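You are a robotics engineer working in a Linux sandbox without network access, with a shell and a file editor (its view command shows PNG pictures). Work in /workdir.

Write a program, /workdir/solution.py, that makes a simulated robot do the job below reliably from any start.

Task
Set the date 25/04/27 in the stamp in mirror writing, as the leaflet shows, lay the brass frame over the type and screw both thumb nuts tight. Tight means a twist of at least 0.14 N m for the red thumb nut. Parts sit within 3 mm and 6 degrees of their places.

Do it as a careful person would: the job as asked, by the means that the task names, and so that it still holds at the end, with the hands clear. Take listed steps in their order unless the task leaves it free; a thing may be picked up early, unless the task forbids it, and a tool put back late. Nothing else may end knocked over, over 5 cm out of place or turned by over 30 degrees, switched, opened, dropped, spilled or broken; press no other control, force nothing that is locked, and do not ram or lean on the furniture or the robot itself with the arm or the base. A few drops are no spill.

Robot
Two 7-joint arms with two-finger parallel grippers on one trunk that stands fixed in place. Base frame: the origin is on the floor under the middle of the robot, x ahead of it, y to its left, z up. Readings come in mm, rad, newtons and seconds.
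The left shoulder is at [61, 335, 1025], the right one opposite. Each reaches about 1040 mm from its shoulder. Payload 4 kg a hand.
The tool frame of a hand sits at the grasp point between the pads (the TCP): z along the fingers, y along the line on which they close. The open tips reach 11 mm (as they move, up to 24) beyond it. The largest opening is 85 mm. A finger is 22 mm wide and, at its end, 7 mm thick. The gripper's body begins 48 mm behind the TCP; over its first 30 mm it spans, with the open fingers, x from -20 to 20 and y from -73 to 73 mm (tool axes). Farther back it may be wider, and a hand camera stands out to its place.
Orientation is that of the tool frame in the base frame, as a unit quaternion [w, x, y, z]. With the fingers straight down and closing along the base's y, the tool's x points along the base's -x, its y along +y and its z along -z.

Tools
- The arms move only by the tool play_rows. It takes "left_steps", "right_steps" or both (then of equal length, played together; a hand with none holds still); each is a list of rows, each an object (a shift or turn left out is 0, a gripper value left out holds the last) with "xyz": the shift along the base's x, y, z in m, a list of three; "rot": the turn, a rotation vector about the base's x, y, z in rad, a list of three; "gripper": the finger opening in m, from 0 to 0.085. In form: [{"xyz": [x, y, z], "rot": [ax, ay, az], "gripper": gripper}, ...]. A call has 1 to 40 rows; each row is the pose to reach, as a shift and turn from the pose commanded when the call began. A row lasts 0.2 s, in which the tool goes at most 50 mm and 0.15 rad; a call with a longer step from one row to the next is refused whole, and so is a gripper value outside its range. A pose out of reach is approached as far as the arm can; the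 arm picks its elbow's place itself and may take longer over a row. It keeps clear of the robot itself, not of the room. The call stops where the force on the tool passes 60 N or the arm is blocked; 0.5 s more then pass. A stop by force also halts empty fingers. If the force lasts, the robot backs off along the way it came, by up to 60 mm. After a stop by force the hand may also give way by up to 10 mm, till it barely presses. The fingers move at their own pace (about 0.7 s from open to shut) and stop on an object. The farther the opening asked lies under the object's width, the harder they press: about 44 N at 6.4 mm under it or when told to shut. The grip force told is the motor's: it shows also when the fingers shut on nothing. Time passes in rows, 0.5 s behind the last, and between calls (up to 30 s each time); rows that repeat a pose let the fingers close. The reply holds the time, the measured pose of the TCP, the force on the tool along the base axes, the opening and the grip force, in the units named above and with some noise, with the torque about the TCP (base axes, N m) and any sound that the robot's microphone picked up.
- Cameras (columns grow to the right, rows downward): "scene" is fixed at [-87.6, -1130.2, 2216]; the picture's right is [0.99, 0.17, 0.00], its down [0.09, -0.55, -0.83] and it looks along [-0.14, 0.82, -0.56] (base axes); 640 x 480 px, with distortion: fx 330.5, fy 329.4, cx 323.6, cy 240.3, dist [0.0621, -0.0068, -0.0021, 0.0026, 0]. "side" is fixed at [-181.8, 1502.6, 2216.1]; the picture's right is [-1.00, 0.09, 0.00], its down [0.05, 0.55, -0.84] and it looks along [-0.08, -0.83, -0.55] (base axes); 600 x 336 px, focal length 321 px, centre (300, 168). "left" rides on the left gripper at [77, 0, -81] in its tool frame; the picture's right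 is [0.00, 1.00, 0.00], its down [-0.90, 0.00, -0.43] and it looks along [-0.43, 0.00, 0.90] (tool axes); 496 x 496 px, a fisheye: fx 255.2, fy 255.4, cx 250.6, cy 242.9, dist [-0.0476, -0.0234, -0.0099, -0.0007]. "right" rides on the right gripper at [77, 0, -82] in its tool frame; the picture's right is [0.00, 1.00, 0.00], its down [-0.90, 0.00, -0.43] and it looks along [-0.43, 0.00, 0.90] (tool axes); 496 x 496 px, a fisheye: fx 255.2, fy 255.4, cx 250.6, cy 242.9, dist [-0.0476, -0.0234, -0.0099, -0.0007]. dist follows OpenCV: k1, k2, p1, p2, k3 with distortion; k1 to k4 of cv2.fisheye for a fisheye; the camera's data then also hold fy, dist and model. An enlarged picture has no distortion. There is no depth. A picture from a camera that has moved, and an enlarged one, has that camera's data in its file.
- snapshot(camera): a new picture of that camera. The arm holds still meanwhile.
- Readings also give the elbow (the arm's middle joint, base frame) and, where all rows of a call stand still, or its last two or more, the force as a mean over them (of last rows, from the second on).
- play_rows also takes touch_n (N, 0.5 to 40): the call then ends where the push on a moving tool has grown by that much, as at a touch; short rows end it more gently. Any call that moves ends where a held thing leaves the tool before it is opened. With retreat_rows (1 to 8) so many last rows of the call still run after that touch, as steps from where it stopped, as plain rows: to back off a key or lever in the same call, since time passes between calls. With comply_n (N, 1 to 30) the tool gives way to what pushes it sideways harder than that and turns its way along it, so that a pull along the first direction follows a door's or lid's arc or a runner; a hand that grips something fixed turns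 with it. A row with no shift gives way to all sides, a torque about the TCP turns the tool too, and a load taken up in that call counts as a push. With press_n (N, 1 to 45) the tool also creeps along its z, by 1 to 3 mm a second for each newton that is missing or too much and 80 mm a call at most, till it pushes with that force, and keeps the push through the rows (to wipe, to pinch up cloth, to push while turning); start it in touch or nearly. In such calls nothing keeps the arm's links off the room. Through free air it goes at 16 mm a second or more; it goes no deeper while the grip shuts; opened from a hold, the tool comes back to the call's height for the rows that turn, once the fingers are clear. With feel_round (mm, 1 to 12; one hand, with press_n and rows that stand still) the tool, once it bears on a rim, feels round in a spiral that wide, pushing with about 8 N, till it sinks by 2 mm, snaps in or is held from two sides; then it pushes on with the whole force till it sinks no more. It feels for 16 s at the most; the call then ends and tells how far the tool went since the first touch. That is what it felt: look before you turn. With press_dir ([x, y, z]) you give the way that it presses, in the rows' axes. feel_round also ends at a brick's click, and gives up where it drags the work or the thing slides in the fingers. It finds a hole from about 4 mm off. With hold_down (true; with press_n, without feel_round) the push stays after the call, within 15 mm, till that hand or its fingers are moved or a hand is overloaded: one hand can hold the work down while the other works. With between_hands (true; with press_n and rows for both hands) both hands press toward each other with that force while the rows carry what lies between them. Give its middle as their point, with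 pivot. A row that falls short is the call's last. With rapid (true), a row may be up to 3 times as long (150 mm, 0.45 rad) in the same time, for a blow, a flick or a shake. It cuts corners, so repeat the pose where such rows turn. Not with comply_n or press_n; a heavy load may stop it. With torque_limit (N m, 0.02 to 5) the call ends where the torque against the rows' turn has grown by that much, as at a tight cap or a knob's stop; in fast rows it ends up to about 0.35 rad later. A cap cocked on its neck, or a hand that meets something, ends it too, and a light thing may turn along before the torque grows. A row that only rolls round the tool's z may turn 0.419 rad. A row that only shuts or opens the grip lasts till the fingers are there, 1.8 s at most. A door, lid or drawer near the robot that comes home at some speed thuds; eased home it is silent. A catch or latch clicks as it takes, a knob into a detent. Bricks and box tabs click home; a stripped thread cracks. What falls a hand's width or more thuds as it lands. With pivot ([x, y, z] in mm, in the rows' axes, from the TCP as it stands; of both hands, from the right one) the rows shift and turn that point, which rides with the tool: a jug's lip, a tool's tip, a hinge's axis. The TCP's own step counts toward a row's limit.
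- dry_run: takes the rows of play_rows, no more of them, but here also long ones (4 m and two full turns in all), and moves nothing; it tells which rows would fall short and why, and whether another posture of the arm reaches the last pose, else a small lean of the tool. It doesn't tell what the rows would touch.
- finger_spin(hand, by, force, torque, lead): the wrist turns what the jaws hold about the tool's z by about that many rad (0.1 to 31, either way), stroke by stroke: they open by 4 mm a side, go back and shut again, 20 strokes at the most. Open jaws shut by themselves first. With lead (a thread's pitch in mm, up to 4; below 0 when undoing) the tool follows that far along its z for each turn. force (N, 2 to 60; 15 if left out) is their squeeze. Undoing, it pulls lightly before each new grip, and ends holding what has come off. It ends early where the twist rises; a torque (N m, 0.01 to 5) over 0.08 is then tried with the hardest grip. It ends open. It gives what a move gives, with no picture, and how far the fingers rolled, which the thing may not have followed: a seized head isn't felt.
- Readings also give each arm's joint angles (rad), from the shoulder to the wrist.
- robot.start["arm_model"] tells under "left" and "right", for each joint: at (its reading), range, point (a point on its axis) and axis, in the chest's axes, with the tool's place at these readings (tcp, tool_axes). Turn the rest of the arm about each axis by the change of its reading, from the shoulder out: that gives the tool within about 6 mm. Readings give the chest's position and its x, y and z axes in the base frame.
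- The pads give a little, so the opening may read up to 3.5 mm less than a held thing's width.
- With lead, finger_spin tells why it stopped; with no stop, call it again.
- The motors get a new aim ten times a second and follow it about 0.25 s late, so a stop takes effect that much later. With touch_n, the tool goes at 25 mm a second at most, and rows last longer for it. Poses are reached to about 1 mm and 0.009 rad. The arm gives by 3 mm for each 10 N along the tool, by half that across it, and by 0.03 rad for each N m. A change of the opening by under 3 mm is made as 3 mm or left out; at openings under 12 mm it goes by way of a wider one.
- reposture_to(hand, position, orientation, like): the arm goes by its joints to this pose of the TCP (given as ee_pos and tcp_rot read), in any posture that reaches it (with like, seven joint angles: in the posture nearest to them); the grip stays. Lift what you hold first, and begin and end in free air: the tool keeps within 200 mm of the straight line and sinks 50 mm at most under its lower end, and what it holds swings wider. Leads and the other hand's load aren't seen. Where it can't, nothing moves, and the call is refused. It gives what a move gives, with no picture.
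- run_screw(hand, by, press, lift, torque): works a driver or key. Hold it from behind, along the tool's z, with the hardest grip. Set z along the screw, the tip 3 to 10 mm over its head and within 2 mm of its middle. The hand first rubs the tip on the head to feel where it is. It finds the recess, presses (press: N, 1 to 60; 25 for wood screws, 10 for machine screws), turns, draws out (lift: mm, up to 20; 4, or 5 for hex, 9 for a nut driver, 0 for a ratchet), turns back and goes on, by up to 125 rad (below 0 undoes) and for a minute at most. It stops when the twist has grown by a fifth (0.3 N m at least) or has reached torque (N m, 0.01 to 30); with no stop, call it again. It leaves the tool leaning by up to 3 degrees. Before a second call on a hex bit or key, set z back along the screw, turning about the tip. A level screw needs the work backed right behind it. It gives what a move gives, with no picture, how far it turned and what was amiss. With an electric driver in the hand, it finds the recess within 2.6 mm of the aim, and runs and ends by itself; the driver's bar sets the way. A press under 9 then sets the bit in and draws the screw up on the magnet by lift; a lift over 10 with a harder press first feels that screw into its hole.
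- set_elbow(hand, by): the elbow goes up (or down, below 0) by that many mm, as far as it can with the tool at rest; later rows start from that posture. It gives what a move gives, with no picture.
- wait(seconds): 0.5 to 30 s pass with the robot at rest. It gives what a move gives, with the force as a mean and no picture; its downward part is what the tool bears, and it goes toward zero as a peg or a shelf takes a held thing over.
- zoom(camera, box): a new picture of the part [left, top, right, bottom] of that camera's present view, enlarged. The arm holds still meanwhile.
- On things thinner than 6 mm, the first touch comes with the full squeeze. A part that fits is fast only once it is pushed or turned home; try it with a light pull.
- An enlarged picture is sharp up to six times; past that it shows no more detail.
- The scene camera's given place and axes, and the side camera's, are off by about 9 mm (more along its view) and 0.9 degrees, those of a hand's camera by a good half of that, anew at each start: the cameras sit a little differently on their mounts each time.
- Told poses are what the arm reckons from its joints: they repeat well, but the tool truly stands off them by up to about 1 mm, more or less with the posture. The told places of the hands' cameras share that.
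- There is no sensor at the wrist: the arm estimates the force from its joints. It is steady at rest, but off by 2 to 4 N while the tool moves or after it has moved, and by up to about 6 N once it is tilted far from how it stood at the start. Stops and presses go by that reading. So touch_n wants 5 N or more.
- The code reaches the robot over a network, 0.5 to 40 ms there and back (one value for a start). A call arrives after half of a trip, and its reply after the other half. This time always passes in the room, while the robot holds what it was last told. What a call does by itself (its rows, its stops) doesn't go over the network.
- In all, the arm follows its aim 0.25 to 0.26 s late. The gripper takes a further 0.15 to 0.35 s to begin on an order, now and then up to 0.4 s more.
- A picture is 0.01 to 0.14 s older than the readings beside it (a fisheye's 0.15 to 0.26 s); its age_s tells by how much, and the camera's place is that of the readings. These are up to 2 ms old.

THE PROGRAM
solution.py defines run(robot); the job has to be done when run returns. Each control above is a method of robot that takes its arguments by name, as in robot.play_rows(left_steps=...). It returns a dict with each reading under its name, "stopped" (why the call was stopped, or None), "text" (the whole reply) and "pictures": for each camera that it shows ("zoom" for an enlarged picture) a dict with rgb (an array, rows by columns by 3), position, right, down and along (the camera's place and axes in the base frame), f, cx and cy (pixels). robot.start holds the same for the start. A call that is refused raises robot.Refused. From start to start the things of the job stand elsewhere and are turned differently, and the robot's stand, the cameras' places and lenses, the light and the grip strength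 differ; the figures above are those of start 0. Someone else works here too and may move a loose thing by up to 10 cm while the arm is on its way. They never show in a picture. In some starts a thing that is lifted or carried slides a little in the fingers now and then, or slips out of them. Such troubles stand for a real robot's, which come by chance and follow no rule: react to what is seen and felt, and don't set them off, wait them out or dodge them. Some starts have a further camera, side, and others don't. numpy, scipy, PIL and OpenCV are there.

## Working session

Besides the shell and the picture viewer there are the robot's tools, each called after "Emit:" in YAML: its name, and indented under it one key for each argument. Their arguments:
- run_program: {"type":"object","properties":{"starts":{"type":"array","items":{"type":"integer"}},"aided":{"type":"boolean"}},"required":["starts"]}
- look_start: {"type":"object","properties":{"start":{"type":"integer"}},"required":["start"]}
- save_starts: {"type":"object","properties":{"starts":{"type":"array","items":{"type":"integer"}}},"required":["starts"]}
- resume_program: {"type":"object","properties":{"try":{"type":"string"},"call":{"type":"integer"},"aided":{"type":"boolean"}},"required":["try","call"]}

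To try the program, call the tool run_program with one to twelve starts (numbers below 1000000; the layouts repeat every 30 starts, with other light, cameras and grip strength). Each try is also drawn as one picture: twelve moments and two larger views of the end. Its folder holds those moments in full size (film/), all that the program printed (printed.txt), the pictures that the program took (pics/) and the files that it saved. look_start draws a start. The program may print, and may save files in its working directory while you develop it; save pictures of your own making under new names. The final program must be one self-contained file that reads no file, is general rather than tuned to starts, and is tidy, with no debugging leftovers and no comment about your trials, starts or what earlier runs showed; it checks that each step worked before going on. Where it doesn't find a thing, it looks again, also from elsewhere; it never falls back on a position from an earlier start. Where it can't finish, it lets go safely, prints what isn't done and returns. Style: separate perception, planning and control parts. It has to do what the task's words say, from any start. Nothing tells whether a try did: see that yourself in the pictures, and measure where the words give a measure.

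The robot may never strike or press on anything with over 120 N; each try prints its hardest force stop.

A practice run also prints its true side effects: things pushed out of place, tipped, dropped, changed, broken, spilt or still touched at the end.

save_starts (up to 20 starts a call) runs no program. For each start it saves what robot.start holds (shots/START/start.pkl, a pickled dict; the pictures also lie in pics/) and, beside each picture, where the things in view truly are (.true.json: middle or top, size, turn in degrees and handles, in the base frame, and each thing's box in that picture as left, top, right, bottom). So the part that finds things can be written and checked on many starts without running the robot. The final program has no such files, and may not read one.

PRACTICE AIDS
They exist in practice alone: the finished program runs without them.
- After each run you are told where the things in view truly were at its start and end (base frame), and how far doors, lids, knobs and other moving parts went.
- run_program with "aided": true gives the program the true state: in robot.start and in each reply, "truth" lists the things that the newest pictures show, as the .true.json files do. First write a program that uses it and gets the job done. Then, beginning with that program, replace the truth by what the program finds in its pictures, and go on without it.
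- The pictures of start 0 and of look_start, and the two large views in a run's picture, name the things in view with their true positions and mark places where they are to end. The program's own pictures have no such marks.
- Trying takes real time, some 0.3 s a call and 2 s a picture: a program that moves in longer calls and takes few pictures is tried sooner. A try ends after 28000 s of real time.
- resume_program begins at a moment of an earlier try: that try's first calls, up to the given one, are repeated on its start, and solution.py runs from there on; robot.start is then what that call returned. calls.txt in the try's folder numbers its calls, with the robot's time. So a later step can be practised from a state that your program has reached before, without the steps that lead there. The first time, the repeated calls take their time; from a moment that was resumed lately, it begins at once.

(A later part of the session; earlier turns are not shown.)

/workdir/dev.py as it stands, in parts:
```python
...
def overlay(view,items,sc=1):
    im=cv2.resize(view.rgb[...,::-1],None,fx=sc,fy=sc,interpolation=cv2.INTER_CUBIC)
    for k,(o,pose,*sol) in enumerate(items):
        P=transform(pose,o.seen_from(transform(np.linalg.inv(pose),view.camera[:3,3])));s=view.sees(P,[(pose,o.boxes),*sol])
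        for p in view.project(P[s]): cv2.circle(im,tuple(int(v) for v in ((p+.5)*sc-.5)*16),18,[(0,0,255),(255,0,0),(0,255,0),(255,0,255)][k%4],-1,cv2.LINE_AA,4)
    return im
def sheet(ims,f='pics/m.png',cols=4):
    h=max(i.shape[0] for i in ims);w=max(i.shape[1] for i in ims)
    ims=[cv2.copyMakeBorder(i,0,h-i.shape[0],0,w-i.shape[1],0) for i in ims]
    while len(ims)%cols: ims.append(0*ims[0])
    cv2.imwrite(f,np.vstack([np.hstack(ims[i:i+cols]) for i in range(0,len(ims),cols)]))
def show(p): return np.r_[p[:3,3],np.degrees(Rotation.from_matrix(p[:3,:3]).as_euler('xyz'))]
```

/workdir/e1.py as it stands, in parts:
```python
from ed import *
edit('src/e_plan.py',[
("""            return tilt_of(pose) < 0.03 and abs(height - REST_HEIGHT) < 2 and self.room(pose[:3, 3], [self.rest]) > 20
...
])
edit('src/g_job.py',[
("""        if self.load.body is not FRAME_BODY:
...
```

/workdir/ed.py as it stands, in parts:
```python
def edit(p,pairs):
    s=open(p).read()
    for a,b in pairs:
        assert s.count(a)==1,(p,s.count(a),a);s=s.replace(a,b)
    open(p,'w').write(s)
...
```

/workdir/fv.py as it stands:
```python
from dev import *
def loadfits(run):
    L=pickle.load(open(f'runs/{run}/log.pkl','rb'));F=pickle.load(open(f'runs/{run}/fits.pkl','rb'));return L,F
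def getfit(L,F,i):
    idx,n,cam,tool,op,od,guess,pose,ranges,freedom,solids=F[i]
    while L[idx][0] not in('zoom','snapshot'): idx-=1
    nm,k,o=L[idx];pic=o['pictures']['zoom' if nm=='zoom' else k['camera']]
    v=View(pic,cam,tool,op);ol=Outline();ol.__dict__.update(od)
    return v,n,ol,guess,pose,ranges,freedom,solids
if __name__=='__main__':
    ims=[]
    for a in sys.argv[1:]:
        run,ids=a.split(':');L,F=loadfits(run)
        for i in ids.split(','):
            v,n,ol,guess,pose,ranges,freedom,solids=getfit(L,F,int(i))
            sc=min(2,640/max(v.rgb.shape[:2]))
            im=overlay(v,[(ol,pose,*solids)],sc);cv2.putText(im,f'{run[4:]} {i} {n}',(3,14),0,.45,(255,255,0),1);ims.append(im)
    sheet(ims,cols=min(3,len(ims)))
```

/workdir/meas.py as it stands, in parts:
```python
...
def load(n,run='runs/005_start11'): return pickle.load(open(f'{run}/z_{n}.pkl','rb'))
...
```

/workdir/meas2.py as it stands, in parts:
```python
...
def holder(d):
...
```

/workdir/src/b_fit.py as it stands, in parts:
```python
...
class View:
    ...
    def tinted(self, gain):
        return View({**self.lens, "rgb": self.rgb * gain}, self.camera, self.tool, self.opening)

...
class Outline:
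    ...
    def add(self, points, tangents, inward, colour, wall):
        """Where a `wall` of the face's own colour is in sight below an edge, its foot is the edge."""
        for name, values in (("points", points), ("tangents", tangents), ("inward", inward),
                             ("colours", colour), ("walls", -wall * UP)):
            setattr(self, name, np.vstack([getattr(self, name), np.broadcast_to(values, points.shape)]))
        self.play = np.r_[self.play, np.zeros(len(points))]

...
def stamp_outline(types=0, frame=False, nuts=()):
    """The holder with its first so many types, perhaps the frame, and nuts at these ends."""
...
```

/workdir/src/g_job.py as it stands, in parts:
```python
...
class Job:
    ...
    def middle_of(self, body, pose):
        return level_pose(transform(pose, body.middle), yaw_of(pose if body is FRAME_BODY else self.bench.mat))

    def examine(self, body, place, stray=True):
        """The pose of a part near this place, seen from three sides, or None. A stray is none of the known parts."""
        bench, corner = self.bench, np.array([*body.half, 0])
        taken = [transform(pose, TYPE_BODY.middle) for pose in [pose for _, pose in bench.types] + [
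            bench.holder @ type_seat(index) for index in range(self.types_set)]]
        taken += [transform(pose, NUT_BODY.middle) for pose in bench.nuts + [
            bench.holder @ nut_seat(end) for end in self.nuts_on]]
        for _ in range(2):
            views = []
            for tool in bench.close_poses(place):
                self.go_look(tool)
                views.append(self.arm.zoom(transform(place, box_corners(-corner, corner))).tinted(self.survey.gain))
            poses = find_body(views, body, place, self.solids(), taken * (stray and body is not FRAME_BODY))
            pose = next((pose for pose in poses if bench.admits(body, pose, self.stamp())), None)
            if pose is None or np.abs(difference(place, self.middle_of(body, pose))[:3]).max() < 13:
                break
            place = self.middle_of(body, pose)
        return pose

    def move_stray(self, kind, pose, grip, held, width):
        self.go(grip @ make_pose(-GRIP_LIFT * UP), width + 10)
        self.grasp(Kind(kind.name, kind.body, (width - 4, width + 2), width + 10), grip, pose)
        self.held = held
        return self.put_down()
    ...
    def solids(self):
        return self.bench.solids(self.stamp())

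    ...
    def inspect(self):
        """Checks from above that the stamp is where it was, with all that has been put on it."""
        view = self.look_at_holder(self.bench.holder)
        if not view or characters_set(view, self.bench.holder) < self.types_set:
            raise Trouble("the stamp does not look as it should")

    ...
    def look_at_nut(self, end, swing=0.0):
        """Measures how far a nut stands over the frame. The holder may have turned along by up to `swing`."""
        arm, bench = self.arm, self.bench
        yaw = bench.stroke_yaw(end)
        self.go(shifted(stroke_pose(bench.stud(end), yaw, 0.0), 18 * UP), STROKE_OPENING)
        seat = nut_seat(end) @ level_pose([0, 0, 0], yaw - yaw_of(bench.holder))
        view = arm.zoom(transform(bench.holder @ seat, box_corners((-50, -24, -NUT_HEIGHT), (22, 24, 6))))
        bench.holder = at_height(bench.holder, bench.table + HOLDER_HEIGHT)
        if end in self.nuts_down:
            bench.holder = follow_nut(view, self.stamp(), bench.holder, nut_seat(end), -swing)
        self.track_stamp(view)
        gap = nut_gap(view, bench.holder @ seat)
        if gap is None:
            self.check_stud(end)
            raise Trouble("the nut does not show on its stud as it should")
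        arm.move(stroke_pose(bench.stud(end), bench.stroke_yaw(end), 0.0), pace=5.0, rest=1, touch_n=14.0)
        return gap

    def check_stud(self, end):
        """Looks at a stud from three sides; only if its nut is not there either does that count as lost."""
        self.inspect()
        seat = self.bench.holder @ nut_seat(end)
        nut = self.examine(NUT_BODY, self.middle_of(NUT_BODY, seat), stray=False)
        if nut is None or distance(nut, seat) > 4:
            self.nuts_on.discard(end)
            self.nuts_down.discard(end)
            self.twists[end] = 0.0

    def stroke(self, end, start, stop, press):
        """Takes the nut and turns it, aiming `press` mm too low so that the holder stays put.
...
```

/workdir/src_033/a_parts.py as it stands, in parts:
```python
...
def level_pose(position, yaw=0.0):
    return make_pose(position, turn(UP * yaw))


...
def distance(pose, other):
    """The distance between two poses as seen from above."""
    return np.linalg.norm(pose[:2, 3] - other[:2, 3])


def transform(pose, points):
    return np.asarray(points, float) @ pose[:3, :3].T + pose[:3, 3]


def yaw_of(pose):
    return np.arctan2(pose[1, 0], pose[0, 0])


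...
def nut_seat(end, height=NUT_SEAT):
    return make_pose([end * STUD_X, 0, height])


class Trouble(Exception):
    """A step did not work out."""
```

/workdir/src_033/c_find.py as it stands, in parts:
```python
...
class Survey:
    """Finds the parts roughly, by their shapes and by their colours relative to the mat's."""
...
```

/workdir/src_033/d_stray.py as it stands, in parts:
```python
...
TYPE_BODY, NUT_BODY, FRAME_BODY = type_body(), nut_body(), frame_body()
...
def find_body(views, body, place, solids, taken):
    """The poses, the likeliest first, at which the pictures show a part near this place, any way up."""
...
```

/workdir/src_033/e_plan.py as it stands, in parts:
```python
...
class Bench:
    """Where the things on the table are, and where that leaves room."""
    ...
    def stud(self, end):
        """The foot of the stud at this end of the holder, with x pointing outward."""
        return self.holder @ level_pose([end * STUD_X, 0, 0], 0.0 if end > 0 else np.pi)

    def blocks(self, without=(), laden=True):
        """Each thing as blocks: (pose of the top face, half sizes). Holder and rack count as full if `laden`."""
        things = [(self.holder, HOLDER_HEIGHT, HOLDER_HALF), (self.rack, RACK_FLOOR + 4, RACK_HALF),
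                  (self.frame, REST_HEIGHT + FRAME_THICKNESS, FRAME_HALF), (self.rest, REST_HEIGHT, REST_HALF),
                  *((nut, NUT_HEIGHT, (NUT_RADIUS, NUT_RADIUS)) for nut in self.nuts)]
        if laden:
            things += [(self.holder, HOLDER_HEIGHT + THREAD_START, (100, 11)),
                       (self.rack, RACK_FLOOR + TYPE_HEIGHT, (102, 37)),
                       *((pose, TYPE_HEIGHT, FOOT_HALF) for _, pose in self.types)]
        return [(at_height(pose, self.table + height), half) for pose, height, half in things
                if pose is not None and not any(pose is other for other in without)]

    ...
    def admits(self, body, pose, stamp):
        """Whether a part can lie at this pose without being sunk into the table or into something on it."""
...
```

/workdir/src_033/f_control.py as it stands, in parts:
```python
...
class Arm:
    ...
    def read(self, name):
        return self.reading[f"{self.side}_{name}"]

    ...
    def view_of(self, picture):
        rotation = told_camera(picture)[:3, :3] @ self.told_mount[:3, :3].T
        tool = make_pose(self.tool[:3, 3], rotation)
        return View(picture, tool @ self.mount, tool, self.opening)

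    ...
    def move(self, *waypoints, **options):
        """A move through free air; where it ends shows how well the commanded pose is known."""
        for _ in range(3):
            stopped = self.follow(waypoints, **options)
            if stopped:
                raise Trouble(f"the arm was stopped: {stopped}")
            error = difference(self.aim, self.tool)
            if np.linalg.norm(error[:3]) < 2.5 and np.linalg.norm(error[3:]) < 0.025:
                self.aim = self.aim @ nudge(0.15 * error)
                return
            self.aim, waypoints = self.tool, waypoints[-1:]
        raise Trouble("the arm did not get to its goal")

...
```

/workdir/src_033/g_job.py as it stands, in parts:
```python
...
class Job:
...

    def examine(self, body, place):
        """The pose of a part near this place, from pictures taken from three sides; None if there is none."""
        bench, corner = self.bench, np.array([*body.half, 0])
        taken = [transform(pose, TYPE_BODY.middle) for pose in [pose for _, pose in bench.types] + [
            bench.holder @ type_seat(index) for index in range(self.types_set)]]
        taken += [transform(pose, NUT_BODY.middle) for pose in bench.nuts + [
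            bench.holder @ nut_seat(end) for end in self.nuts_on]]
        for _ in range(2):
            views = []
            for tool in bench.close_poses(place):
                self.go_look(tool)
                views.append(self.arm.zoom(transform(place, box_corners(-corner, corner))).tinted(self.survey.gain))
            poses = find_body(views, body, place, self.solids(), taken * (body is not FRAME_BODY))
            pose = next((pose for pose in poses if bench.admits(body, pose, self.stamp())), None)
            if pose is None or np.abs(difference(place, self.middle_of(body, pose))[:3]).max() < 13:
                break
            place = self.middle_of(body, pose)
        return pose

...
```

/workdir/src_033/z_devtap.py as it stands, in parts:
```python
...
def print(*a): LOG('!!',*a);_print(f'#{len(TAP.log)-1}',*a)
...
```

```bash
cd /workdir && cat > t1.py <<'E'
from dev import *
class R: pass
def ctx(run,name='run_nut_down'):
    L=pickle.load(open(f'runs/{run}/log.pkl','rb'));S=pickle.load(open(f'runs/{run}/states.pkl','rb'))
    st=[s for s in S if s[1]==name][0]
    r=R();r.start=L[0][2]
    arm=Arm(r,st[3]['side']);arm.__dict__.update(st[3])
    bench=Bench(None,None);bench.__dict__.update(st[4])
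    def view(i):
        j=i
        while L[j][0]!='play_rows': j-=1
        arm.reading=L[j][2]
        return arm.view_of(L[i][2]['pictures']['zoom' if L[i][0]=='zoom' else arm.side])
    snaps=[i for i,l in enumerate(L) if l[0]=='snapshot'][:3]
    sv=Survey([view(i) for i in snaps],bench.mat)
    return L,bench,view,sv
if __name__=='__main__':
    L,bench,view,sv=ctx('039_start112')
    views=[view(i).tinted(sv.gain) for i in (153,155,157)]
    seat=bench.holder@nut_seat(1)
    place=level_pose(transform(seat,NUT_BODY.middle),yaw_of(bench.mat))
    for nuts in ({1},()):
        stamp=stamp_outline(8,True,nuts)
        ps=find_body(views,NUT_BODY,place,bench.solids(stamp),[])
        print(nuts,[(show(np.linalg.inv(seat)@p),bench.admits(NUT_BODY,p,stamp)) for p in ps])
    sheet([overlay(view(i),[(NUT_BODY.outline,ps[0])] if ps else []) for i in (153,155,157)],cols=3)
E
python3 t1.py
```

```text
{1} [(array([ -0.34,  -0.54,   6.11,   0.02,  -0.67, -86.77]), False), (array([ -0.34,  -0.56,   6.14,  -0.83,  -0.28, -35.24]), False), (array([  -0.35,   -0.54,    6.15,    0.56,   -0.64, -138.24]), False), (array([-0.33, -0.54,  6.24, -0.69,  1.6 , 67.6 ]), False), (array([ -0.34,  -0.55,   6.17,   1.05,  -0.02, 170.27]), False), (array([ -0.36,  -0.53,   6.16,   0.59,   0.92, 118.91]), False), (array([-0.34, -0.53,  6.19, -1.08,  0.52, 16.24]), False), (array([ -0.32,  -0.64,   6.26,   0.44,   1.83, -67.08]), False), (array([-0.26, -0.47,  6.39, -1.68,  4.81, 44.07]), False)]
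() [(array([ -0.36,  -0.51,   6.09,   0.82,   1.63, 118.9 ]), True), (array([ -0.35,  -0.56,   6.13,   0.33,   0.85, 170.36]), True), (array([ -0.33,  -0.61,   6.16,   0.07,   1.73, -86.75]), True), (array([  -0.36,   -0.56,    6.09,    0.11,    0.57, -138.2 ]), True), (array([-0.3 , -0.5 ,  6.41,  0.46,  4.64, 67.5 ]), True), (array([-0.17, -0.55,  6.52,  0.85,  7.64, 16.06]), True), (array([ -0.28,  -0.6 ,   6.41,  -1.07,   6.1 , -35.27]), True), (array([ -0.06,  -0.57,   6.74,  -2.64,  14.15, -11.36]), True), (array([-0.09, -0.4 ,  6.85,  2.01, 14.65, 43.65]), True), (array([ -0.34,  -0.88,   6.89,  -0.61,  14.33, -66.91]), True), (array([-0.52, -0.31,  7.15, -0.03, 17.45, 99.14]), True), (array([   0.71,    3.43,   -3.46,  179.41,   35.95, -107.05]), True)]
```

View /workdir/pics/m.png

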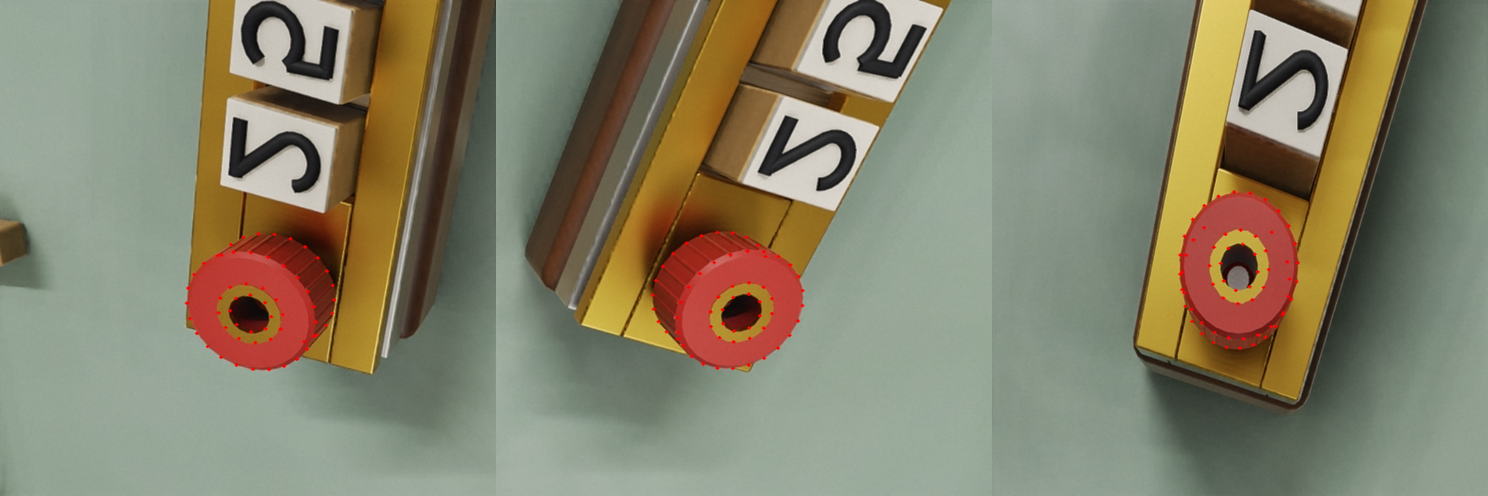

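```bash
cd /workdir && cat > t2.py <<'E'
from ed import *
edit('src/g_job.py',[
('''    def examine(self, body, place, stray=True):
        """The pose of a part near this place, seen from three sides, or None. A stray is none of the known parts."""
''','''    def examine(self, body, place):
        """The pose of a loose part near this place, other than the known ones, seen from three sides; or None."""
'''),
('taken * (stray and body is not FRAME_BODY))','taken * (body is not FRAME_BODY))'),
('''            place = self.middle_of(body, pose)
        return pose
''','''            place = self.middle_of(body, pose)
        for end in (1, -1):
            if pose is not None and body is NUT_BODY and self.frame_laid and bench.on_stud(pose, end):
                self.nuts_on.add(end)
                raise Trouble("the nut sits on its stud after all")
        return pose
'''),
('''            self.check_stud(end)
            raise Trouble''','''            if end not in self.nuts_down:       # only then can it have fallen off
                self.nuts_on.discard(end)
                self.inspect()
                self.examine(NUT_BODY, self.middle_of(NUT_BODY, bench.holder @ seat))
            raise Trouble'''),
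('''    def check_stud(self, end):
        """Looks at a stud from three sides; only if its nut is not there either does that count as lost."""
        self.inspect()
        seat = self.bench.holder @ nut_seat(end)
        nut = self.examine(NUT_BODY, self.middle_of(NUT_BODY, seat), stray=False)
        if nut is None or distance(nut, seat) > 4:
            self.nuts_on.discard(end)
            self.nuts_down.discard(end)
            self.twists[end] = 0.0

''',''),
])
edit('src/e_plan.py',[('''    def blocks(self, without''','''    def on_stud(self, nut, end):
        return distance(nut, self.stud(end)) < 4 and abs(nut[2, 2]) > 0.95

    def blocks(self, without''')])
edit('src/f_control.py',[('''                return
            self.aim, waypoints = self.tool''','''                return
            if np.linalg.norm(self.read("wrist_force")) > 15:
                raise Trouble("something holds the hand back")
            self.aim, waypoints = self.tool''')])
E
python3 t2.py; grep -n '!!' runs/039_start116/log.txt | head; awk '/> pick_type \[.4.\]/{c++} c==1' runs/039_start116/log.txt | cut -c1-175 | head -120
```

```text
1:!! mode false
190:!! Looking again: the type does not go into its pocket.
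524:!! Looking again: the nut does not show on its stud as it should.
579:!! Putting the nut right.
737:!! Looking again: the nut does not show on its stud as it should.
792:!! Putting the nut right.
803:!! Looking again: the arm did not get to its goal.
809:!! Looking again: the arm was stopped: stopped in row 3 (left hand): the arm was blocked (hand on something outside); the commanded pose is now the measured one.
816:!! Looking again: the arm did not get to its goal.
823:!! Looking again: the arm was stopped: stopped in row 3 (left hand): the arm was blocked (hand on something outside); the commanded pose is now the measured one.
> pick_type ['4']
  #125 t=181.2 play_rows {'left_steps': 9} p=[612.6, 238.1, 791.6] F=[-0.6, -0.2, 0.8] T=[0.04, -0.18, 0.1] w=29.7 g=0.1 j=[0.3, 0.86, 0.26, 1.41, -0.25, 0.91, -1.5] 
  #126 zoom {'camera': 'left', 'box': [215, 236, 294, 311]}
    fit53 TYPE [612.29 236.37 759.35   0.     0.   -90.97] d [-0.36 -0.22 -0.18  0.    0.    1.18] q=0.76 n=100
    face 4 1.0 [ 0.5 -0. ]
  #127 t=183.0 play_rows {'left_steps': 6, 'touch_n': 14.0} p=[612.5, 238.7, 768.2] F=[-0.2, 1.3, 0.1] T=[-0.18, -0.08, 0.07] w=29.7 g=0.0 j=[0.31, 0.9, 0.26, 1.43, -0.27, 0.8
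  #128 t=184.4 play_rows {'left_steps': 1} p=[612.6, 238.7, 768.4] F=[-0.2, 1.5, 0.4] T=[-0.21, -0.11, 0.07] w=16.8 g=44.9 j=[0.31, 0.9, 0.26, 1.43, -0.27, 0.85, -1.52] 
> insert_type []
> hover [37.0]
  #129 t=186.9 play_rows {'left_steps': 10} p=[720.6, 221.6, 821.8] F=[0.8, 1.1, 0.3] T=[-0.13, 0.08, 0.2] w=16.8 g=44.7 j=[0.27, 1.08, 0.32, 0.81, -0.29, 1.29, -1.7] 
  #130 zoom {'camera': 'left', 'box': [191, 180, 321, 337]}
    fit54 TYPE [720.67 219.71 812.72   0.09  -0.25 -84.12] d [-0.46 -0.14 -0.03 -0.01 -0.12  0.  ] q=0.79 n=81
    fit55 STAMP [721.61 211.09 753.79  -0.     0.   -84.35] d [-0.53  0.08 -0.25 -0.    0.    0.02] q=0.99 n=79
> hover [16.5]
  #131 t=188.8 play_rows {'left_steps': 3, 'touch_n': 14.0} p=[720.7, 221.8, 800.5] F=[1.1, 0.9, 0.8] T=[-0.03, 0.04, 0.12] w=16.8 g=45.2 j=[0.27, 1.1, 0.32, 0.83, -0.29, 1.24
  #132 zoom {'camera': 'left', 'box': [197, 198, 315, 333]}
    fit56 TYPE [720.78 219.97 791.52   0.06  -0.2  -84.11] d [-0.06  0.02  0.11 -0.02  0.05  0.02] q=0.83 n=81
    fit57 STAMP [721.98 210.55 754.08  -0.     0.   -84.26] d [0.57 0.32 0.29 0.   0.   0.09] q=0.90 n=59
> lower [2.0]
  #133 t=191.8 play_rows {'left_steps': 14, 'touch_n': 7.0} p=[721.0, 221.8, 793.3] F=[-1.8, 2.5, 0.0] T=[-0.2, -0.25, 0.15] w=16.8 g=44.9 j=[0.27, 1.11, 0.31, 0.83, -0.3, 1.2
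< lower 8.736236058531631
> hover [16.5]
  #134 t=193.1 play_rows {'left_steps': 3, 'touch_n': 14.0} p=[721.5, 220.7, 800.6] F=[1.4, 0.9, -1.6] T=[-0.12, 0.14, -0.05] w=16.8 g=44.6 j=[0.27, 1.1, 0.32, 0.83, -0.29, 1.
  #135 zoom {'camera': 'left', 'box': [195, 197, 314, 333]}
    fit58 TYPE [721.61 218.91 791.79   0.06  -0.16 -84.09] d [-0.04  0.03  0.17 -0.01  0.03  0.01] q=0.86 n=80
    fit59 STAMP [721.76 210.93 753.93  -0.     0.   -84.24] d [-0.4  -0.18 -0.15  0.    0.    0.02] q=0.95 n=60
> lower [2.0]
  #136 t=196.9 play_rows {'left_steps': 14, 'touch_n': 7.0} p=[721.0, 221.9, 784.6] F=[-1.2, 1.2, 0.8] T=[-0.15, -0.24, 0.07] w=16.8 g=44.7 j=[0.27, 1.12, 0.31, 0.84, -0.3, 1.
< lower 0.3528104761619488
  #137 t=198.2 play_rows {'left_steps': 1} p=[721.0, 221.9, 784.6] F=[-1.2, 1.2, 0.4] T=[-0.17, -0.24, 0.07] w=25.5 g=0.1 j=[0.27, 1.12, 0.31, 0.84, -0.3, 1.21, -1.7] 
  #138 t=199.4 play_rows {'left_steps': 3} p=[720.8, 221.3, 819.9] F=[1.6, 0.7, -0.4] T=[-0.03, 0.17, 0.01] w=25.5 g=0.1 j=[0.27, 1.08, 0.32, 0.81, -0.29, 1.28, -1.7] 
  #139 zoom {'camera': 'left', 'box': [211, 196, 298, 294]}
    fit60 STAMP [721.79 211.   753.84  -0.     0.   -84.18] d [-0.06  0.04 -0.1   0.    0.    0.06] q=0.98 n=52
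    face 4 1.0 [0. 0.]
> next_step []
> set_type []
> pick_type ['/']
  #140 t=202.2 play_rows {'left_steps': 11} p=[557.3, 315.5, 791.6] F=[-1.3, 0.9, 0.7] T=[-0.11, -0.13, -0.04] w=29.7 g=0.1 j=[0.19, 0.75, 0.26, 1.67, -0.26, 0.75, -1.34] 
  #141 zoom {'camera': 'left', 'box': [215, 237, 295, 311]}
    fit61 TYPE [557.64 313.55 759.34  -0.     0.   -90.89] d [-0.44 -0.22 -0.2  -0.    0.    1.25] q=0.73 n=75
    face / 1.0 [0.5 0. ]
  #142 t=204.0 play_rows {'left_steps': 6, 'touch_n': 14.0} p=[557.8, 315.9, 768.1] F=[0.1, 0.2, 0.9] T=[0.0, -0.02, 0.06] w=29.7 g=0.0 j=[0.19, 0.8, 0.26, 1.67, -0.28, 0.7, -
  #143 t=205.3 play_rows {'left_steps': 1} p=[557.9, 315.9, 768.3] F=[0.1, 0.3, 1.2] T=[-0.02, -0.05, 0.07] w=16.8 g=44.8 j=[0.19, 0.8, 0.26, 1.68, -0.28, 0.7, -1.34] 
> insert_type []
> hover [37.0]
  #144 t=208.2 play_rows {'left_steps': 12} p=[718.9, 240.3, 820.9] F=[-0.2, 1.0, -0.7] T=[0.07, 0.04, -0.04] w=16.8 g=45.2 j=[0.25, 1.06, 0.33, 0.85, -0.3, 1.26, -1.66] 
  #145 zoom {'camera': 'left', 'box': [189, 181, 321, 339]}
    fit62 TYPE [719.04 238.17 811.89   0.22  -0.31 -84.32] d [-0.23 -0.11 -0.05 -0.02 -0.22  0.01] q=0.84 n=57
    fit63 STAMP [721.87 211.14 754.05  -0.     0.   -84.24] d [-0.2   0.13  0.12  0.    0.   -0.  ] q=0.97 n=74
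> hover [16.5]
  #146 t=210.1 play_rows {'left_steps': 3, 'touch_n': 14.0} p=[719.1, 240.1, 800.6] F=[-0.7, 0.0, 1.2] T=[-0.02, -0.02, 0.06] w=16.8 g=45.1 j=[0.26, 1.09, 0.33, 0.86, -0.3, 1.
  #147 zoom {'camera': 'left', 'box': [196, 199, 314, 334]}
    fit64 TYPE [719.06 238.1  791.65   0.     0.23 -84.32] d [-0.08 -0.13  0.07 -0.02  0.14  0.02] q=0.89 n=57
    fit65 STAMP [721.95 210.81 754.    -0.     0.   -84.24] d [ 0.34  0.05 -0.05  0.    0.   -0.  ] q=0.90 n=59
> lower [2.0]
  #148 t=213.5 play_rows {'left_steps': 14, 'touch_n': 7.0} p=[719.4, 239.7, 784.1] F=[-1.4, 3.0, 3.3] T=[-0.34, -0.04, 0.16] w=16.8 g=45.1 j=[0.26, 1.11, 0.33, 0.87, -0.31, 1
< lower -0.34024628515271615
  #149 t=214.4 play_rows {'left_steps': 1} p=[719.3, 239.6, 782.3] F=[0.4, 0.3, 1.1] T=[0.04, 0.11, 0.2] w=25.5 g=0.0 j=[0.26, 1.11, 0.33, 0.87, -0.31, 1.2, -1.66] 
  #150 t=215.5 play_rows {'left_steps': 3} p=[719.5, 240.0, 817.8] F=[-0.1, 0.5, -0.6] T=[-0.06, -0.08, 0.06] w=25.5 g=0.1 j=[0.25, 1.07, 0.33, 0.84, -0.3, 1.26, -1.66] 
  #151 zoom {'camera': 'left', 'box': [209, 199, 297, 297]}
    fit66 STAMP [721.87 210.86 754.06   0.     0.   -84.2 ] d [-0.06 -0.07  0.06  0.    0.    0.05] q=0.98 n=50
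    face / 0.99 [-0.   0.5]
> next_step []
> set_type []
> pick_type ['2']
  #152 t=218.1 play_rows {'left_steps': 10} p=[613.9, 314.7, 790.8] F=[0.1, 0.9, 1.2] T=[-0.06, 0.01, 0.06] w=29.7 g=0.0 j=[0.18, 0.86, 0.28, 1.44, -0.28, 0.89, -1.35] 
  #153 zoom {'camera': 'left', 'box': [215, 238, 295, 312]}
    fit67 TYPE [614.07 312.56 759.37   0.    -0.   -90.8 ] d [-0.55  0.21 -0.17  0.   -0.    1.34] q=0.79 n=94
    face 2 0.99 [0.5 0. ]
  #154 t=219.9 play_rows {'left_steps': 6, 'touch_n': 14.0} p=[614.3, 315.0, 768.3] F=[0.1, 0.5, -0.8] T=[0.02, 0.02, -0.04] w=29.7 g=0.0 j=[0.18, 0.89, 0.28, 1.45, -0.29, 0.8
  #155 t=221.1 play_rows {'left_steps': 1} p=[614.3, 315.1, 768.4] F=[0.6, 0.7, -0.4] T=[-0.02, 0.04, -0.02] w=16.8 g=45.0 j=[0.18, 0.89, 0.28, 1.45, -0.29, 0.84, -1.36] 
> insert_type []
> hover [37.0]
  #156 t=223.6 play_rows {'left_steps': 10} p=[717.5, 258.0, 821.6] F=[-0.1, 0.9, -1.9] T=[-0.15, -0.08, 0.06] w=16.8 g=44.4 j=[0.23, 1.06, 0.34, 0.87, -0.31, 1.26, -1.63] 
  #157 zoom {'camera': 'left', 'box': [190, 180, 321, 337]}
    fit68 TYPE [717.74 255.81 812.58   0.05  -0.06 -84.18] d [-0.37  0.01  0.   -0.01  0.13 -0.  ] q=0.91 n=68
    fit69 STAMP [721.81 210.96 754.19   0.     0.   -84.18] d [-0.17 -0.12  0.19  0.    0.    0.06] q=0.99 n=70
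> hover [16.5]
  #158 t=225.4 play_rows {'left_steps': 3, 'touch_n': 14.0} p=[717.1, 257.8, 801.0] F=[-1.8, 1.3, -1.2] T=[-0.09, -0.27, 0.04] w=16.8 g=44.3 j=[0.23, 1.08, 0.34, 0.89, -0.32, 
  #159 zoom {'camera': 'left', 'box': [196, 198, 315, 333]}
    fit70 TYPE [717.33 255.4  791.87   0.01  -0.12 -84.16] d [ 0.21 -0.04 -0.1  -0.03 -0.08  0.03] q=0.85 n=68
    fit71 STAMP [722.17 211.08 754.21   0.     0.   -84.12] d [-0.08  0.37  0.02  0.    0.    0.05] q=0.96 n=55
> lower [2.0]
  #160 t=228.9 play_rows {'left_steps': 14, 'touch_n': 7.0} p=[716.9, 258.3, 784.6] F=[0.6, 1.0, 2.8] T=[-0.11, 0.12, -0.03] w=16.8 g=44.6 j=[0.23, 1.1, 0.33, 0.9, -0.32, 1.18
< lower -0.243005341888761
  #161 t=230.0 play_rows {'left_steps': 1} p=[717.0, 258.2, 782.4] F=[-0.3, -0.5, -1.9] T=[0.12, -0.12, 0.06] w=25.5 g=0.1 j=[0.23, 1.1, 0.33, 0.9, -0.32, 1.18, -1.62] 
  #162 t=231.1 play_rows {'left_steps': 3} p=[717.5, 258.3, 818.2] F=[-1.2, 0.3, 0.1] T=[0.05, -0.1, -0.03] w=25.5 g=0.0 j=[0.23, 1.06, 0.34, 0.87, -0.31, 1.25, -1.63] 
  #163 zoom {'camera': 'left', 'box': [210, 199, 298, 297]}
    fit72 STAMP [721.63 210.99 754.09   0.     0.   -84.11] d [ 0.03 -0.55 -0.11  0.    0.    0.01] q=1.00 n=49
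    face 2 0.97 [-0.  0.]
> next_step []
> set_type []
> pick_type ['7']
  #164 t=234.1 play_rows {'left_steps': 12} p=[558.5, 391.6, 791.3] F=[1.8, 1.8, 0.2] T=[-0.2, 0.26, -0.04] w=29.7 g=0.2 j=[0.04, 0.76, 0.26, 1.65, -0.26, 0.76, -1.2] 
  #165 zoom {'camera': 'left', 'box': [216, 238, 296, 312]}
    fit73 TYPE [558.99 389.74 759.29   0.     0.   -90.89] d [-0.87 -0.22 -0.24  0.    0.    1.26] q=0.75 n=85
    face 7 1.0 [0.5 0. ]
  #166 t=235.9 play_rows {'left_steps': 6, 'touch_n': 14.0} p=[558.7, 392.0, 768.2] F=[0.2, 0.6, -0.1] T=[-0.11, -0.02, 0.15] w=29.7 g=0.0 j=[0.03, 0.8, 0.25, 1.66, -0.27, 0.7
  #167 t=237.3 play_rows {'left_steps': 1} p=[558.7, 392.0, 768.3] F=[0.0, 0.5, 0.3] T=[-0.11, -0.03, 0.15] w=16.8 g=45.2 j=[0.03, 0.8, 0.25, 1.66, -0.27, 0.71, -1.2] 
> insert_type []
> hover [37.0]
  #168 t=240.2 play_rows {'left_steps': 12} p=[716.1, 275.8, 822.1] F=[-0.4, 1.6, 1.0] T=[-0.17, -0.12, 0.08] w=16.8 g=44.4 j=[0.2, 1.04, 0.33, 0.89, -0.3, 1.24, -1.61] 
  #169 zoom {'camera': 'left', 'box': [189, 180, 320, 336]}
    fit74 TYPE [716.12 273.75 813.05   0.11  -0.2  -84.11] d [-0.27 -0.21 -0.05 -0.    0.09  0.  ] q=0.96 n=67
    fit75 STAMP [722.2  210.78 754.42   0.     0.   -84.17] d [ 0.3  -0.01  0.21  0.    0.   -0.05] q=1.00 n=60
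> hover [16.5]
  #170 t=242.0 play_rows {'left_steps': 3, 'touch_n': 14.0} p=[715.1, 275.4, 801.3] F=[0.6, 0.9, 0.1] T=[-0.08, 0.18, 0.05] w=16.8 g=44.6 j=[0.2, 1.07, 0.32, 0.91, -0.3, 1.2, 
  #171 zoom {'camera': 'left', 'box': [198, 198, 316, 333]}
    fit76 TYPE [715.15 273.24 792.22   0.1   -0.37 -84.11] d [ 0.12  0.02 -0.03  0.02 -0.19 -0.01] q=0.82 n=67
    fit77 STAMP [722.14 210.97 754.32   0.     0.   -84.09] d [-0.2  -0.04 -0.1   0.   -0.    0.08] q=1.00 n=46
> lower [2.0]
  #172 t=245.4 play_rows {'left_steps': 14, 'touch_n': 7.0} p=[716.4, 275.6, 784.5] F=[-2.7, 0.9, 3.1] T=[0.03, -0.12, -0.08] w=16.8 g=44.4 j=[0.21, 1.09, 0.33, 0.91, -0.3, 1.
< lower -0.41386838162566164
  #173 t=246.6 play_rows {'left_steps': 1} p=[715.6, 275.8, 783.3] F=[0.8, 0.8, -0.5] T=[0.01, 0.17, -0.04] w=25.5 g=0.1 j=[0.21, 1.09, 0.32, 0.92, -0.3, 1.18, -1.6] 
  #174 t=247.7 play_rows {'left_steps': 3} p=[715.6, 275.8, 818.5] F=[0.1, 1.7, 0.6] T=[-0.16, 0.13, 0.09] w=25.5 g=0.0 j=[0.21, 1.05, 0.33, 0.89, -0.3, 1.24, -1.61] 
  #175 zoom {'camera': 'left', 'box': [210, 199, 298, 297]}
    fit78 STAMP [722.62 210.66 754.15   0.     0.   -84.13] d [ 0.36  0.45 -0.17  0.   -0.   -0.04] q=0.99 n=82
    face 7 0.99 [ 0.5 -0. ]
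> next_step []
> lay_frame []
```

```bash
cd /workdir && sed -n '104,200p' runs/039_start116/log.txt | grep -v 'zoom\|> hover\|> lower' | sed 's/play_rows//; s/ w=.*//' | cut -c1-150
```

```text
> insert_type []
  #47 t=71.2  {'left_steps': 12} p=[722.4, 186.9, 821.3] F=[0.9, 0.4, 0.5] T=[0.09, -0.04, 0.0]
    fit17 TYPE [722.59 184.66 812.49   0.1    0.08 -84.69] d [-0.31 -0.03 -0.16  0.   -0.17  0.01] q=0.84 n=50
    fit18 STAMP [720.7  211.36 754.27   0.     0.   -84.64] d [-0.13  0.12  0.09 -0.    0.    0.12] q=0.97 n=87
  #49 t=73.0  {'left_steps': 3, 'touch_n': 14.0} p=[722.9, 186.8, 800.8] F=[-0.9, 1.8, 0.3] T=[-0.16, -0.18, 0.12]
    fit19 TYPE [723.   184.56 791.95   0.11   0.07 -84.66] d [-0.01 -0.1  -0.04 -0.   -0.    0.01] q=0.75 n=57
    fit20 STAMP [720.81 211.17 754.22   0.     0.   -84.57] d [ 0.2   0.09 -0.05  0.    0.    0.07] q=0.95 n=61
  #51 t=75.9  {'left_steps': 14, 'touch_n': 7.0} p=[723.4, 186.7, 792.8] F=[1.4, 0.6, 0.3] T=[0.09, 0.13, -0.06]
< lower 8.233385445934346
  #52 t=77.2  {'left_steps': 3, 'touch_n': 14.0} p=[723.5, 186.7, 801.3] F=[-0.9, 1.0, -1.1] T=[-0.05, -0.25, -0.07]
    fit21 TYPE [723.41 184.42 792.53   0.12   0.12 -84.65] d [ 0.02 -0.19  0.09 -0.01  0.06  0.01] q=0.86 n=57
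    fit22 STAMP [720.85 211.08 754.09   0.     0.   -84.59] d [ 0.09  0.03 -0.13  0.    0.   -0.02] q=0.97 n=60
  #54 t=80.0  {'left_steps': 14, 'touch_n': 7.0} p=[724.0, 186.3, 793.8] F=[-0.2, 2.1, 0.7] T=[-0.19, -0.04, 0.01]
< lower 9.454366943112518
  #55 t=81.2  {'left_steps': 3, 'touch_n': 14.0} p=[723.7, 186.3, 800.9] F=[-0.9, 1.2, -0.6] T=[-0.02, -0.12, -0.02]
    fit23 TYPE [723.45 184.09 792.26   0.14   0.21 -84.66] d [-0.08 -0.16  0.13  0.01  0.08  0.  ] q=0.86 n=57
    fit24 STAMP [720.84 211.15 754.09   0.     0.   -84.56] d [-0.06 -0.01  0.    0.    0.    0.03] q=0.88 n=60
  #57 t=83.9  {'left_steps': 14, 'touch_n': 7.0} p=[724.1, 185.5, 794.6] F=[0.4, 2.4, -0.1] T=[-0.19, 0.06, 0.15]
< lower 10.383964250973463
  #58 t=85.1  {'left_steps': 3, 'touch_n': 14.0} p=[724.8, 186.0, 801.0] F=[-0.6, 1.1, -1.5] T=[-0.16, -0.05, -0.05]
    fit25 TYPE [724.49 183.86 792.62   0.36  -0.28 -84.65] d [-0.14 -0.08  0.24  0.03 -0.04 -0.01] q=0.98 n=57
    fit26 STAMP [720.92 210.84 754.12   0.     0.   -84.56] d [ 0.31  0.05  0.03  0.    0.   -0.  ] q=0.93 n=61
  #60 t=87.7  {'left_steps': 14, 'touch_n': 7.0} p=[724.7, 186.2, 794.6] F=[0.8, 0.8, 0.4] T=[-0.23, 0.12, 0.11]
< lower 10.590040281259007
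  #61 t=88.9  {'left_steps': 3, 'touch_n': 14.0} p=[724.2, 186.1, 799.7] F=[0.3, 1.2, 0.1] T=[-0.14, 0.06, 0.06]
    fit27 TYPE [723.87 184.05 791.42   0.3   -0.28 -84.16] d [-0.1  -0.02  0.1   0.01 -0.02 -0.  ] q=0.86 n=57
    fit28 STAMP [720.8  211.02 753.96   0.     0.   -84.6 ] d [-0.18 -0.1  -0.17  0.    0.   -0.03] q=0.93 n=61
  #63 t=91.4  {'left_steps': 14, 'touch_n': 7.0} p=[724.6, 186.1, 794.6] F=[-0.9, 2.0, 0.7] T=[-0.2, -0.14, 0.12]
< lower 10.859591181333712
  #64 t=92.6  {'left_steps': 3, 'touch_n': 14.0} p=[724.3, 185.7, 799.8] F=[0.3, 1.2, 0.3] T=[-0.03, -0.1, 0.02]
    fit29 TYPE [723.87 183.74 791.63  -0.03  -0.22 -84.53] d [-0.09 -0.02  0.11  0.01 -0.02 -0.01] q=0.86 n=57
    fit30 STAMP [720.98 211.12 753.88   0.     0.   -84.59] d [-0.09  0.19 -0.07  0.    0.    0.01] q=0.95 n=60
  #66 t=95.0  {'left_steps': 14, 'touch_n': 7.0} p=[724.3, 185.7, 794.9] F=[-0.2, 3.0, 2.3] T=[-0.37, -0.14, 0.14]
< lower 11.343374839356443
  #67 t=96.2  {'left_steps': 3, 'touch_n': 14.0} p=[724.0, 185.8, 799.4] F=[0.0, 1.0, 0.0] T=[-0.02, -0.09, 0.06]
    fit31 TYPE [723.59 183.87 791.28  -0.01  -0.21 -84.53] d [-0.02  0.02  0.05  0.03 -0.01  0.  ] q=0.86 n=57
    fit32 STAMP [721.09 211.04 754.03   0.     0.   -84.54] d [0.09 0.1  0.15 0.   0.   0.04] q=0.87 n=61
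  #69 t=98.6  {'left_steps': 14, 'touch_n': 7.0} p=[724.6, 184.6, 794.5] F=[0.0, -0.5, 1.5] T=[0.25, -0.01, 0.04]
< lower 10.84867701000212
  #70 t=99.8  {'left_steps': 3, 'touch_n': 14.0} p=[724.2, 185.0, 799.7] F=[1.9, 0.5, 1.2] T=[-0.04, 0.26, 0.02]
    fit33 TYPE [723.69 183.21 791.68   0.    -0.36 -84.52] d [-0.15 -0.08  0.1   0.02 -0.17 -0.  ] q=1.00 n=57
    fit34 STAMP [720.83 211.03 754.03   0.     0.   -84.54] d [-0.02 -0.26  0.   -0.    0.   -0.  ] q=0.92 n=62
  #72 t=102.4  {'left_steps': 14, 'touch_n': 7.0} p=[723.9, 186.6, 793.3] F=[-0.3, 1.3, -1.0] T=[-0.1, 0.02, 0.02]
< lower 9.743646911453993
  #73 t=103.6  {'left_steps': 3, 'touch_n': 14.0} p=[724.3, 186.0, 800.4] F=[0.2, 0.5, -0.3] T=[-0.06, 0.13, -0.08]
    fit35 TYPE [723.82 184.28 792.46  -0.2    0.06 -84.52] d [-0.01  0.07  0.08  0.03  0.01  0.  ] q=0.86 n=57
    fit36 STAMP [721.01 211.12 754.04   0.     0.   -84.55] d [-0.07  0.19  0.01 -0.    0.   -0.  ] q=0.93 n=60
  #75 t=106.2  {'left_steps': 14, 'touch_n': 7.0} p=[724.8, 186.2, 793.6] F=[0.6, 0.9, -0.3] T=[0.01, 0.08, 0.0]
< lower 10.112265519463222
  #76 t=107.4  {'left_steps': 3, 'touch_n': 14.0} p=[724.3, 186.0, 800.5] F=[0.0, 0.1, 0.0] T=[-0.01, 0.04, 0.04]
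    fit37 TYPE [723.8  184.34 792.63  -0.18   0.06 -84.52] d [-0.06 -0.01  0.07  0.02 -0.    0.01] q=0.86 n=57
    fit38 STAMP [721.01 210.97 754.17   0.     0.   -84.47] d [ 0.15 -0.02  0.13 -0.    0.    0.08] q=0.90 n=60
  #78 t=110.1  {'left_steps': 14, 'touch_n': 7.0} p=[724.0, 185.5, 794.7] F=[-1.6, 1.2, -0.1] T=[-0.1, -0.19, 0.13]
< lower 11.159972312682271
!! Looking again: the type does not go into its pocket.
> put_down []
> set_aside []
> set_down []
  #79 t=112.5  {'left_steps': 9} p=[661.8, 183.1, 790.2] F=[-0.3, 2.2, -0.6] T=[-0.33, -0.04, -0.06]
  #80 t=116.6  {'left_steps': 18, 'touch_n': 7.0} p=[662.5, 183.8, 760.7] F=[-1.0, 1.2, 5.0] T=[-0.12, 0.07, -0.01]
< lower 0.5754900395166942
  #81 t=118.2  {'left_steps': 1} p=[662.3, 183.8, 760.7] F=[-0.5, -0.2, -0.2] T=[0.03, -0.13, 0.02]
> look_round []
  #82 t=120.5  {'left_steps': 9} p=[663.1, 292.0, 931.3] F=[-1.3, 0.3, -1.6] T=[-0.03, -0.23, 0.11]
```

```bash
cd /workdir && cat > t3.py <<'E'
from dev import *
L=pickle.load(open('runs/039_start116/log.pkl','rb'))
def things(o):
    T=o['truth'];return T['things'] if isinstance(T,dict) else T
print(things(L[50][2]))
print(L[51][2]['text'])
E
python3 t3.py; python3 fv.py 039_start116:19,20,25,29,30,37
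```

```text
[{'name': 'date stamp holder', 'centre': [721.0, 212.0, 745.0], 'size': [208.0, 44.0, 51.0], 'yaw': 95.0, 'tilt': 0, 'foot_top_z': [720.0, 771.0]}, {'name': 'zero type', 'centre': [616.0, 427.0, 744.0], 'size': [14.0, 23.0, 32.0], 'yaw': -91.0, 'tilt': 0, 'foot_top_z': [728.0, 760.0]}, {'name': 'two type', 'centre': [727.0, 149.0, 760.0], 'size': [14.0, 23.0, 32.0], 'yaw': -85.0, 'tilt': 0, 'foot_top_z': [744.0, 776.0]}, {'name': 'two type', 'centre': [614.0, 313.0, 744.0], 'size': [14.0, 23.0, 32.0], 'yaw': -91.0, 'tilt': 0, 'foot_top_z': [728.0, 760.0]}, {'name': 'four type', 'centre': [612.0, 237.0, 744.0], 'size': [14.0, 23.0, 32.0], 'yaw': -91.0, 'tilt': 0, 'foot_top_z': [728.0, 760.0]}, {'name': 'five type', 'centre': [725.0, 166.0, 760.0], 'size': [14.0, 23.0, 32.0], 'yaw': -85.0, 'tilt': 0, 'foot_top_z': [744.0, 776.0]}, {'name': 'seven type', 'centre': [559.0, 390.0, 744.0], 'size': [14.0, 23.0, 32.0], 'yaw': -91.0, 'tilt': 0, 'foot_top_z': [728.0, 760.0]}, {'name': 'slash type', 'centre': [558.0, 314.0, 744.0], 'size': [14.0, 23.0, 32.0], 'yaw': -91.0, 'tilt': 0, 'foot_top_z': [728.0, 760.0]}, {'name': 'slash type', 'centre': [723.0, 184.0, 776.0], 'size': [14.0, 23.0, 32.0], 'yaw': -85.0, 'tilt': 0, 'foot_top_z': [760.0, 792.0]}, {'name': 'brass clamp frame', 'centre': [611.0, 88.0, 732.0], 'size': [208.0, 36.0, 5.0], 'yaw': -85.0, 'tilt': 0, 'foot_top_z': [730.0, 735.0]}, {'name': 'red thumb nut', 'centre': [687.0, -34.0, 726.0], 'size': [21.0, 21.0, 12.0], 'yaw': 80.0, 'tilt': 0, 'foot_top_z': [720.0, 732.0]}, {'name': 'red thumb nut', 'centre': [754.0, -35.0, 726.0], 'size': [21.0, 21.0, 12.0], 'yaw': 27.0, 'tilt': 0, 'foot_top_z': [720.0, 732.0]}, {'name': 'three type', 'centre': [613.0, 275.0, 744.0], 'size': [14.0, 23.0, 32.0], 'yaw': -91.0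, 'tilt': 0, 'foot_top_z': [728.0, 760.0]}, {'name': 'frame rest', 'centre': [611.0, 88.0, 725.0], 'size': [128.0, 50.0, 10.0], 'yaw': -85.0, 'tilt': 0, 'foot_top_z': [720.0, 730.0]}, {'name': 'type rack', 'centre': [586.0, 332.0, 726.0], 'size': [236.0, 108.0, 12.0], 'yaw': -91.0, 'tilt': 0, 'foot_top_z': [720.0, 732.0]}, {'name': 'date stamp leaflet', 'centre': [929.0, 280.0, 853.0], 'size': [420.0, 193.0, 265.0], 'yaw': -90.0, 'tilt': 0, 'foot_top_z': [720.0, 985.0]}]
time_s: 75.9
left_ee_pos: [723.4, 186.7, 792.8]
left_tcp_rot: [-0.003, 0.674, 0.739, 0.002]
left_wrist_force: [1.4, 0.6, 0.3]
left_ft_torque: [0.09, 0.13, -0.06]
left_gripper_width: 16.8
left_gripper_force: 45.3
left_joint angles: [0.309, 1.14, 0.297, 0.768, -0.276, 1.265, -1.759]
left_elbow: [427.0, 219.1, 1198.9]
right_ee_pos: [312.9, -491.0, 1075.1]
right_tcp_rot: [0.0, 0.565, 0.825, -0.001]
right_wrist_force: [0.6, 2.0, -0.6]
right_ft_torque: [-0.2, 0.27, -0.14]
right_gripper_width: 85.1
right_gripper_force: 0.1
right_joint angles: [-0.278, -0.03, 0.283, 1.794, 0.01, 1.375, 2.501]
right_elbow: [48.1, -331.9, 1445.0]
left joints allow a turn about the tool's z of: [5.236, -1.396]
chest position: [0.0, 0.0, 1024.8]
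chest axes: [[1.0, 0.0, 0.0], [0.0, 1.0, 0.0], [0.0, 0.0, 1.0]]
stopped in row 11 (left hand): the force on the tool changed by as much as was asked; the commanded pose now lies on the row's line, as far along as the tool got
```

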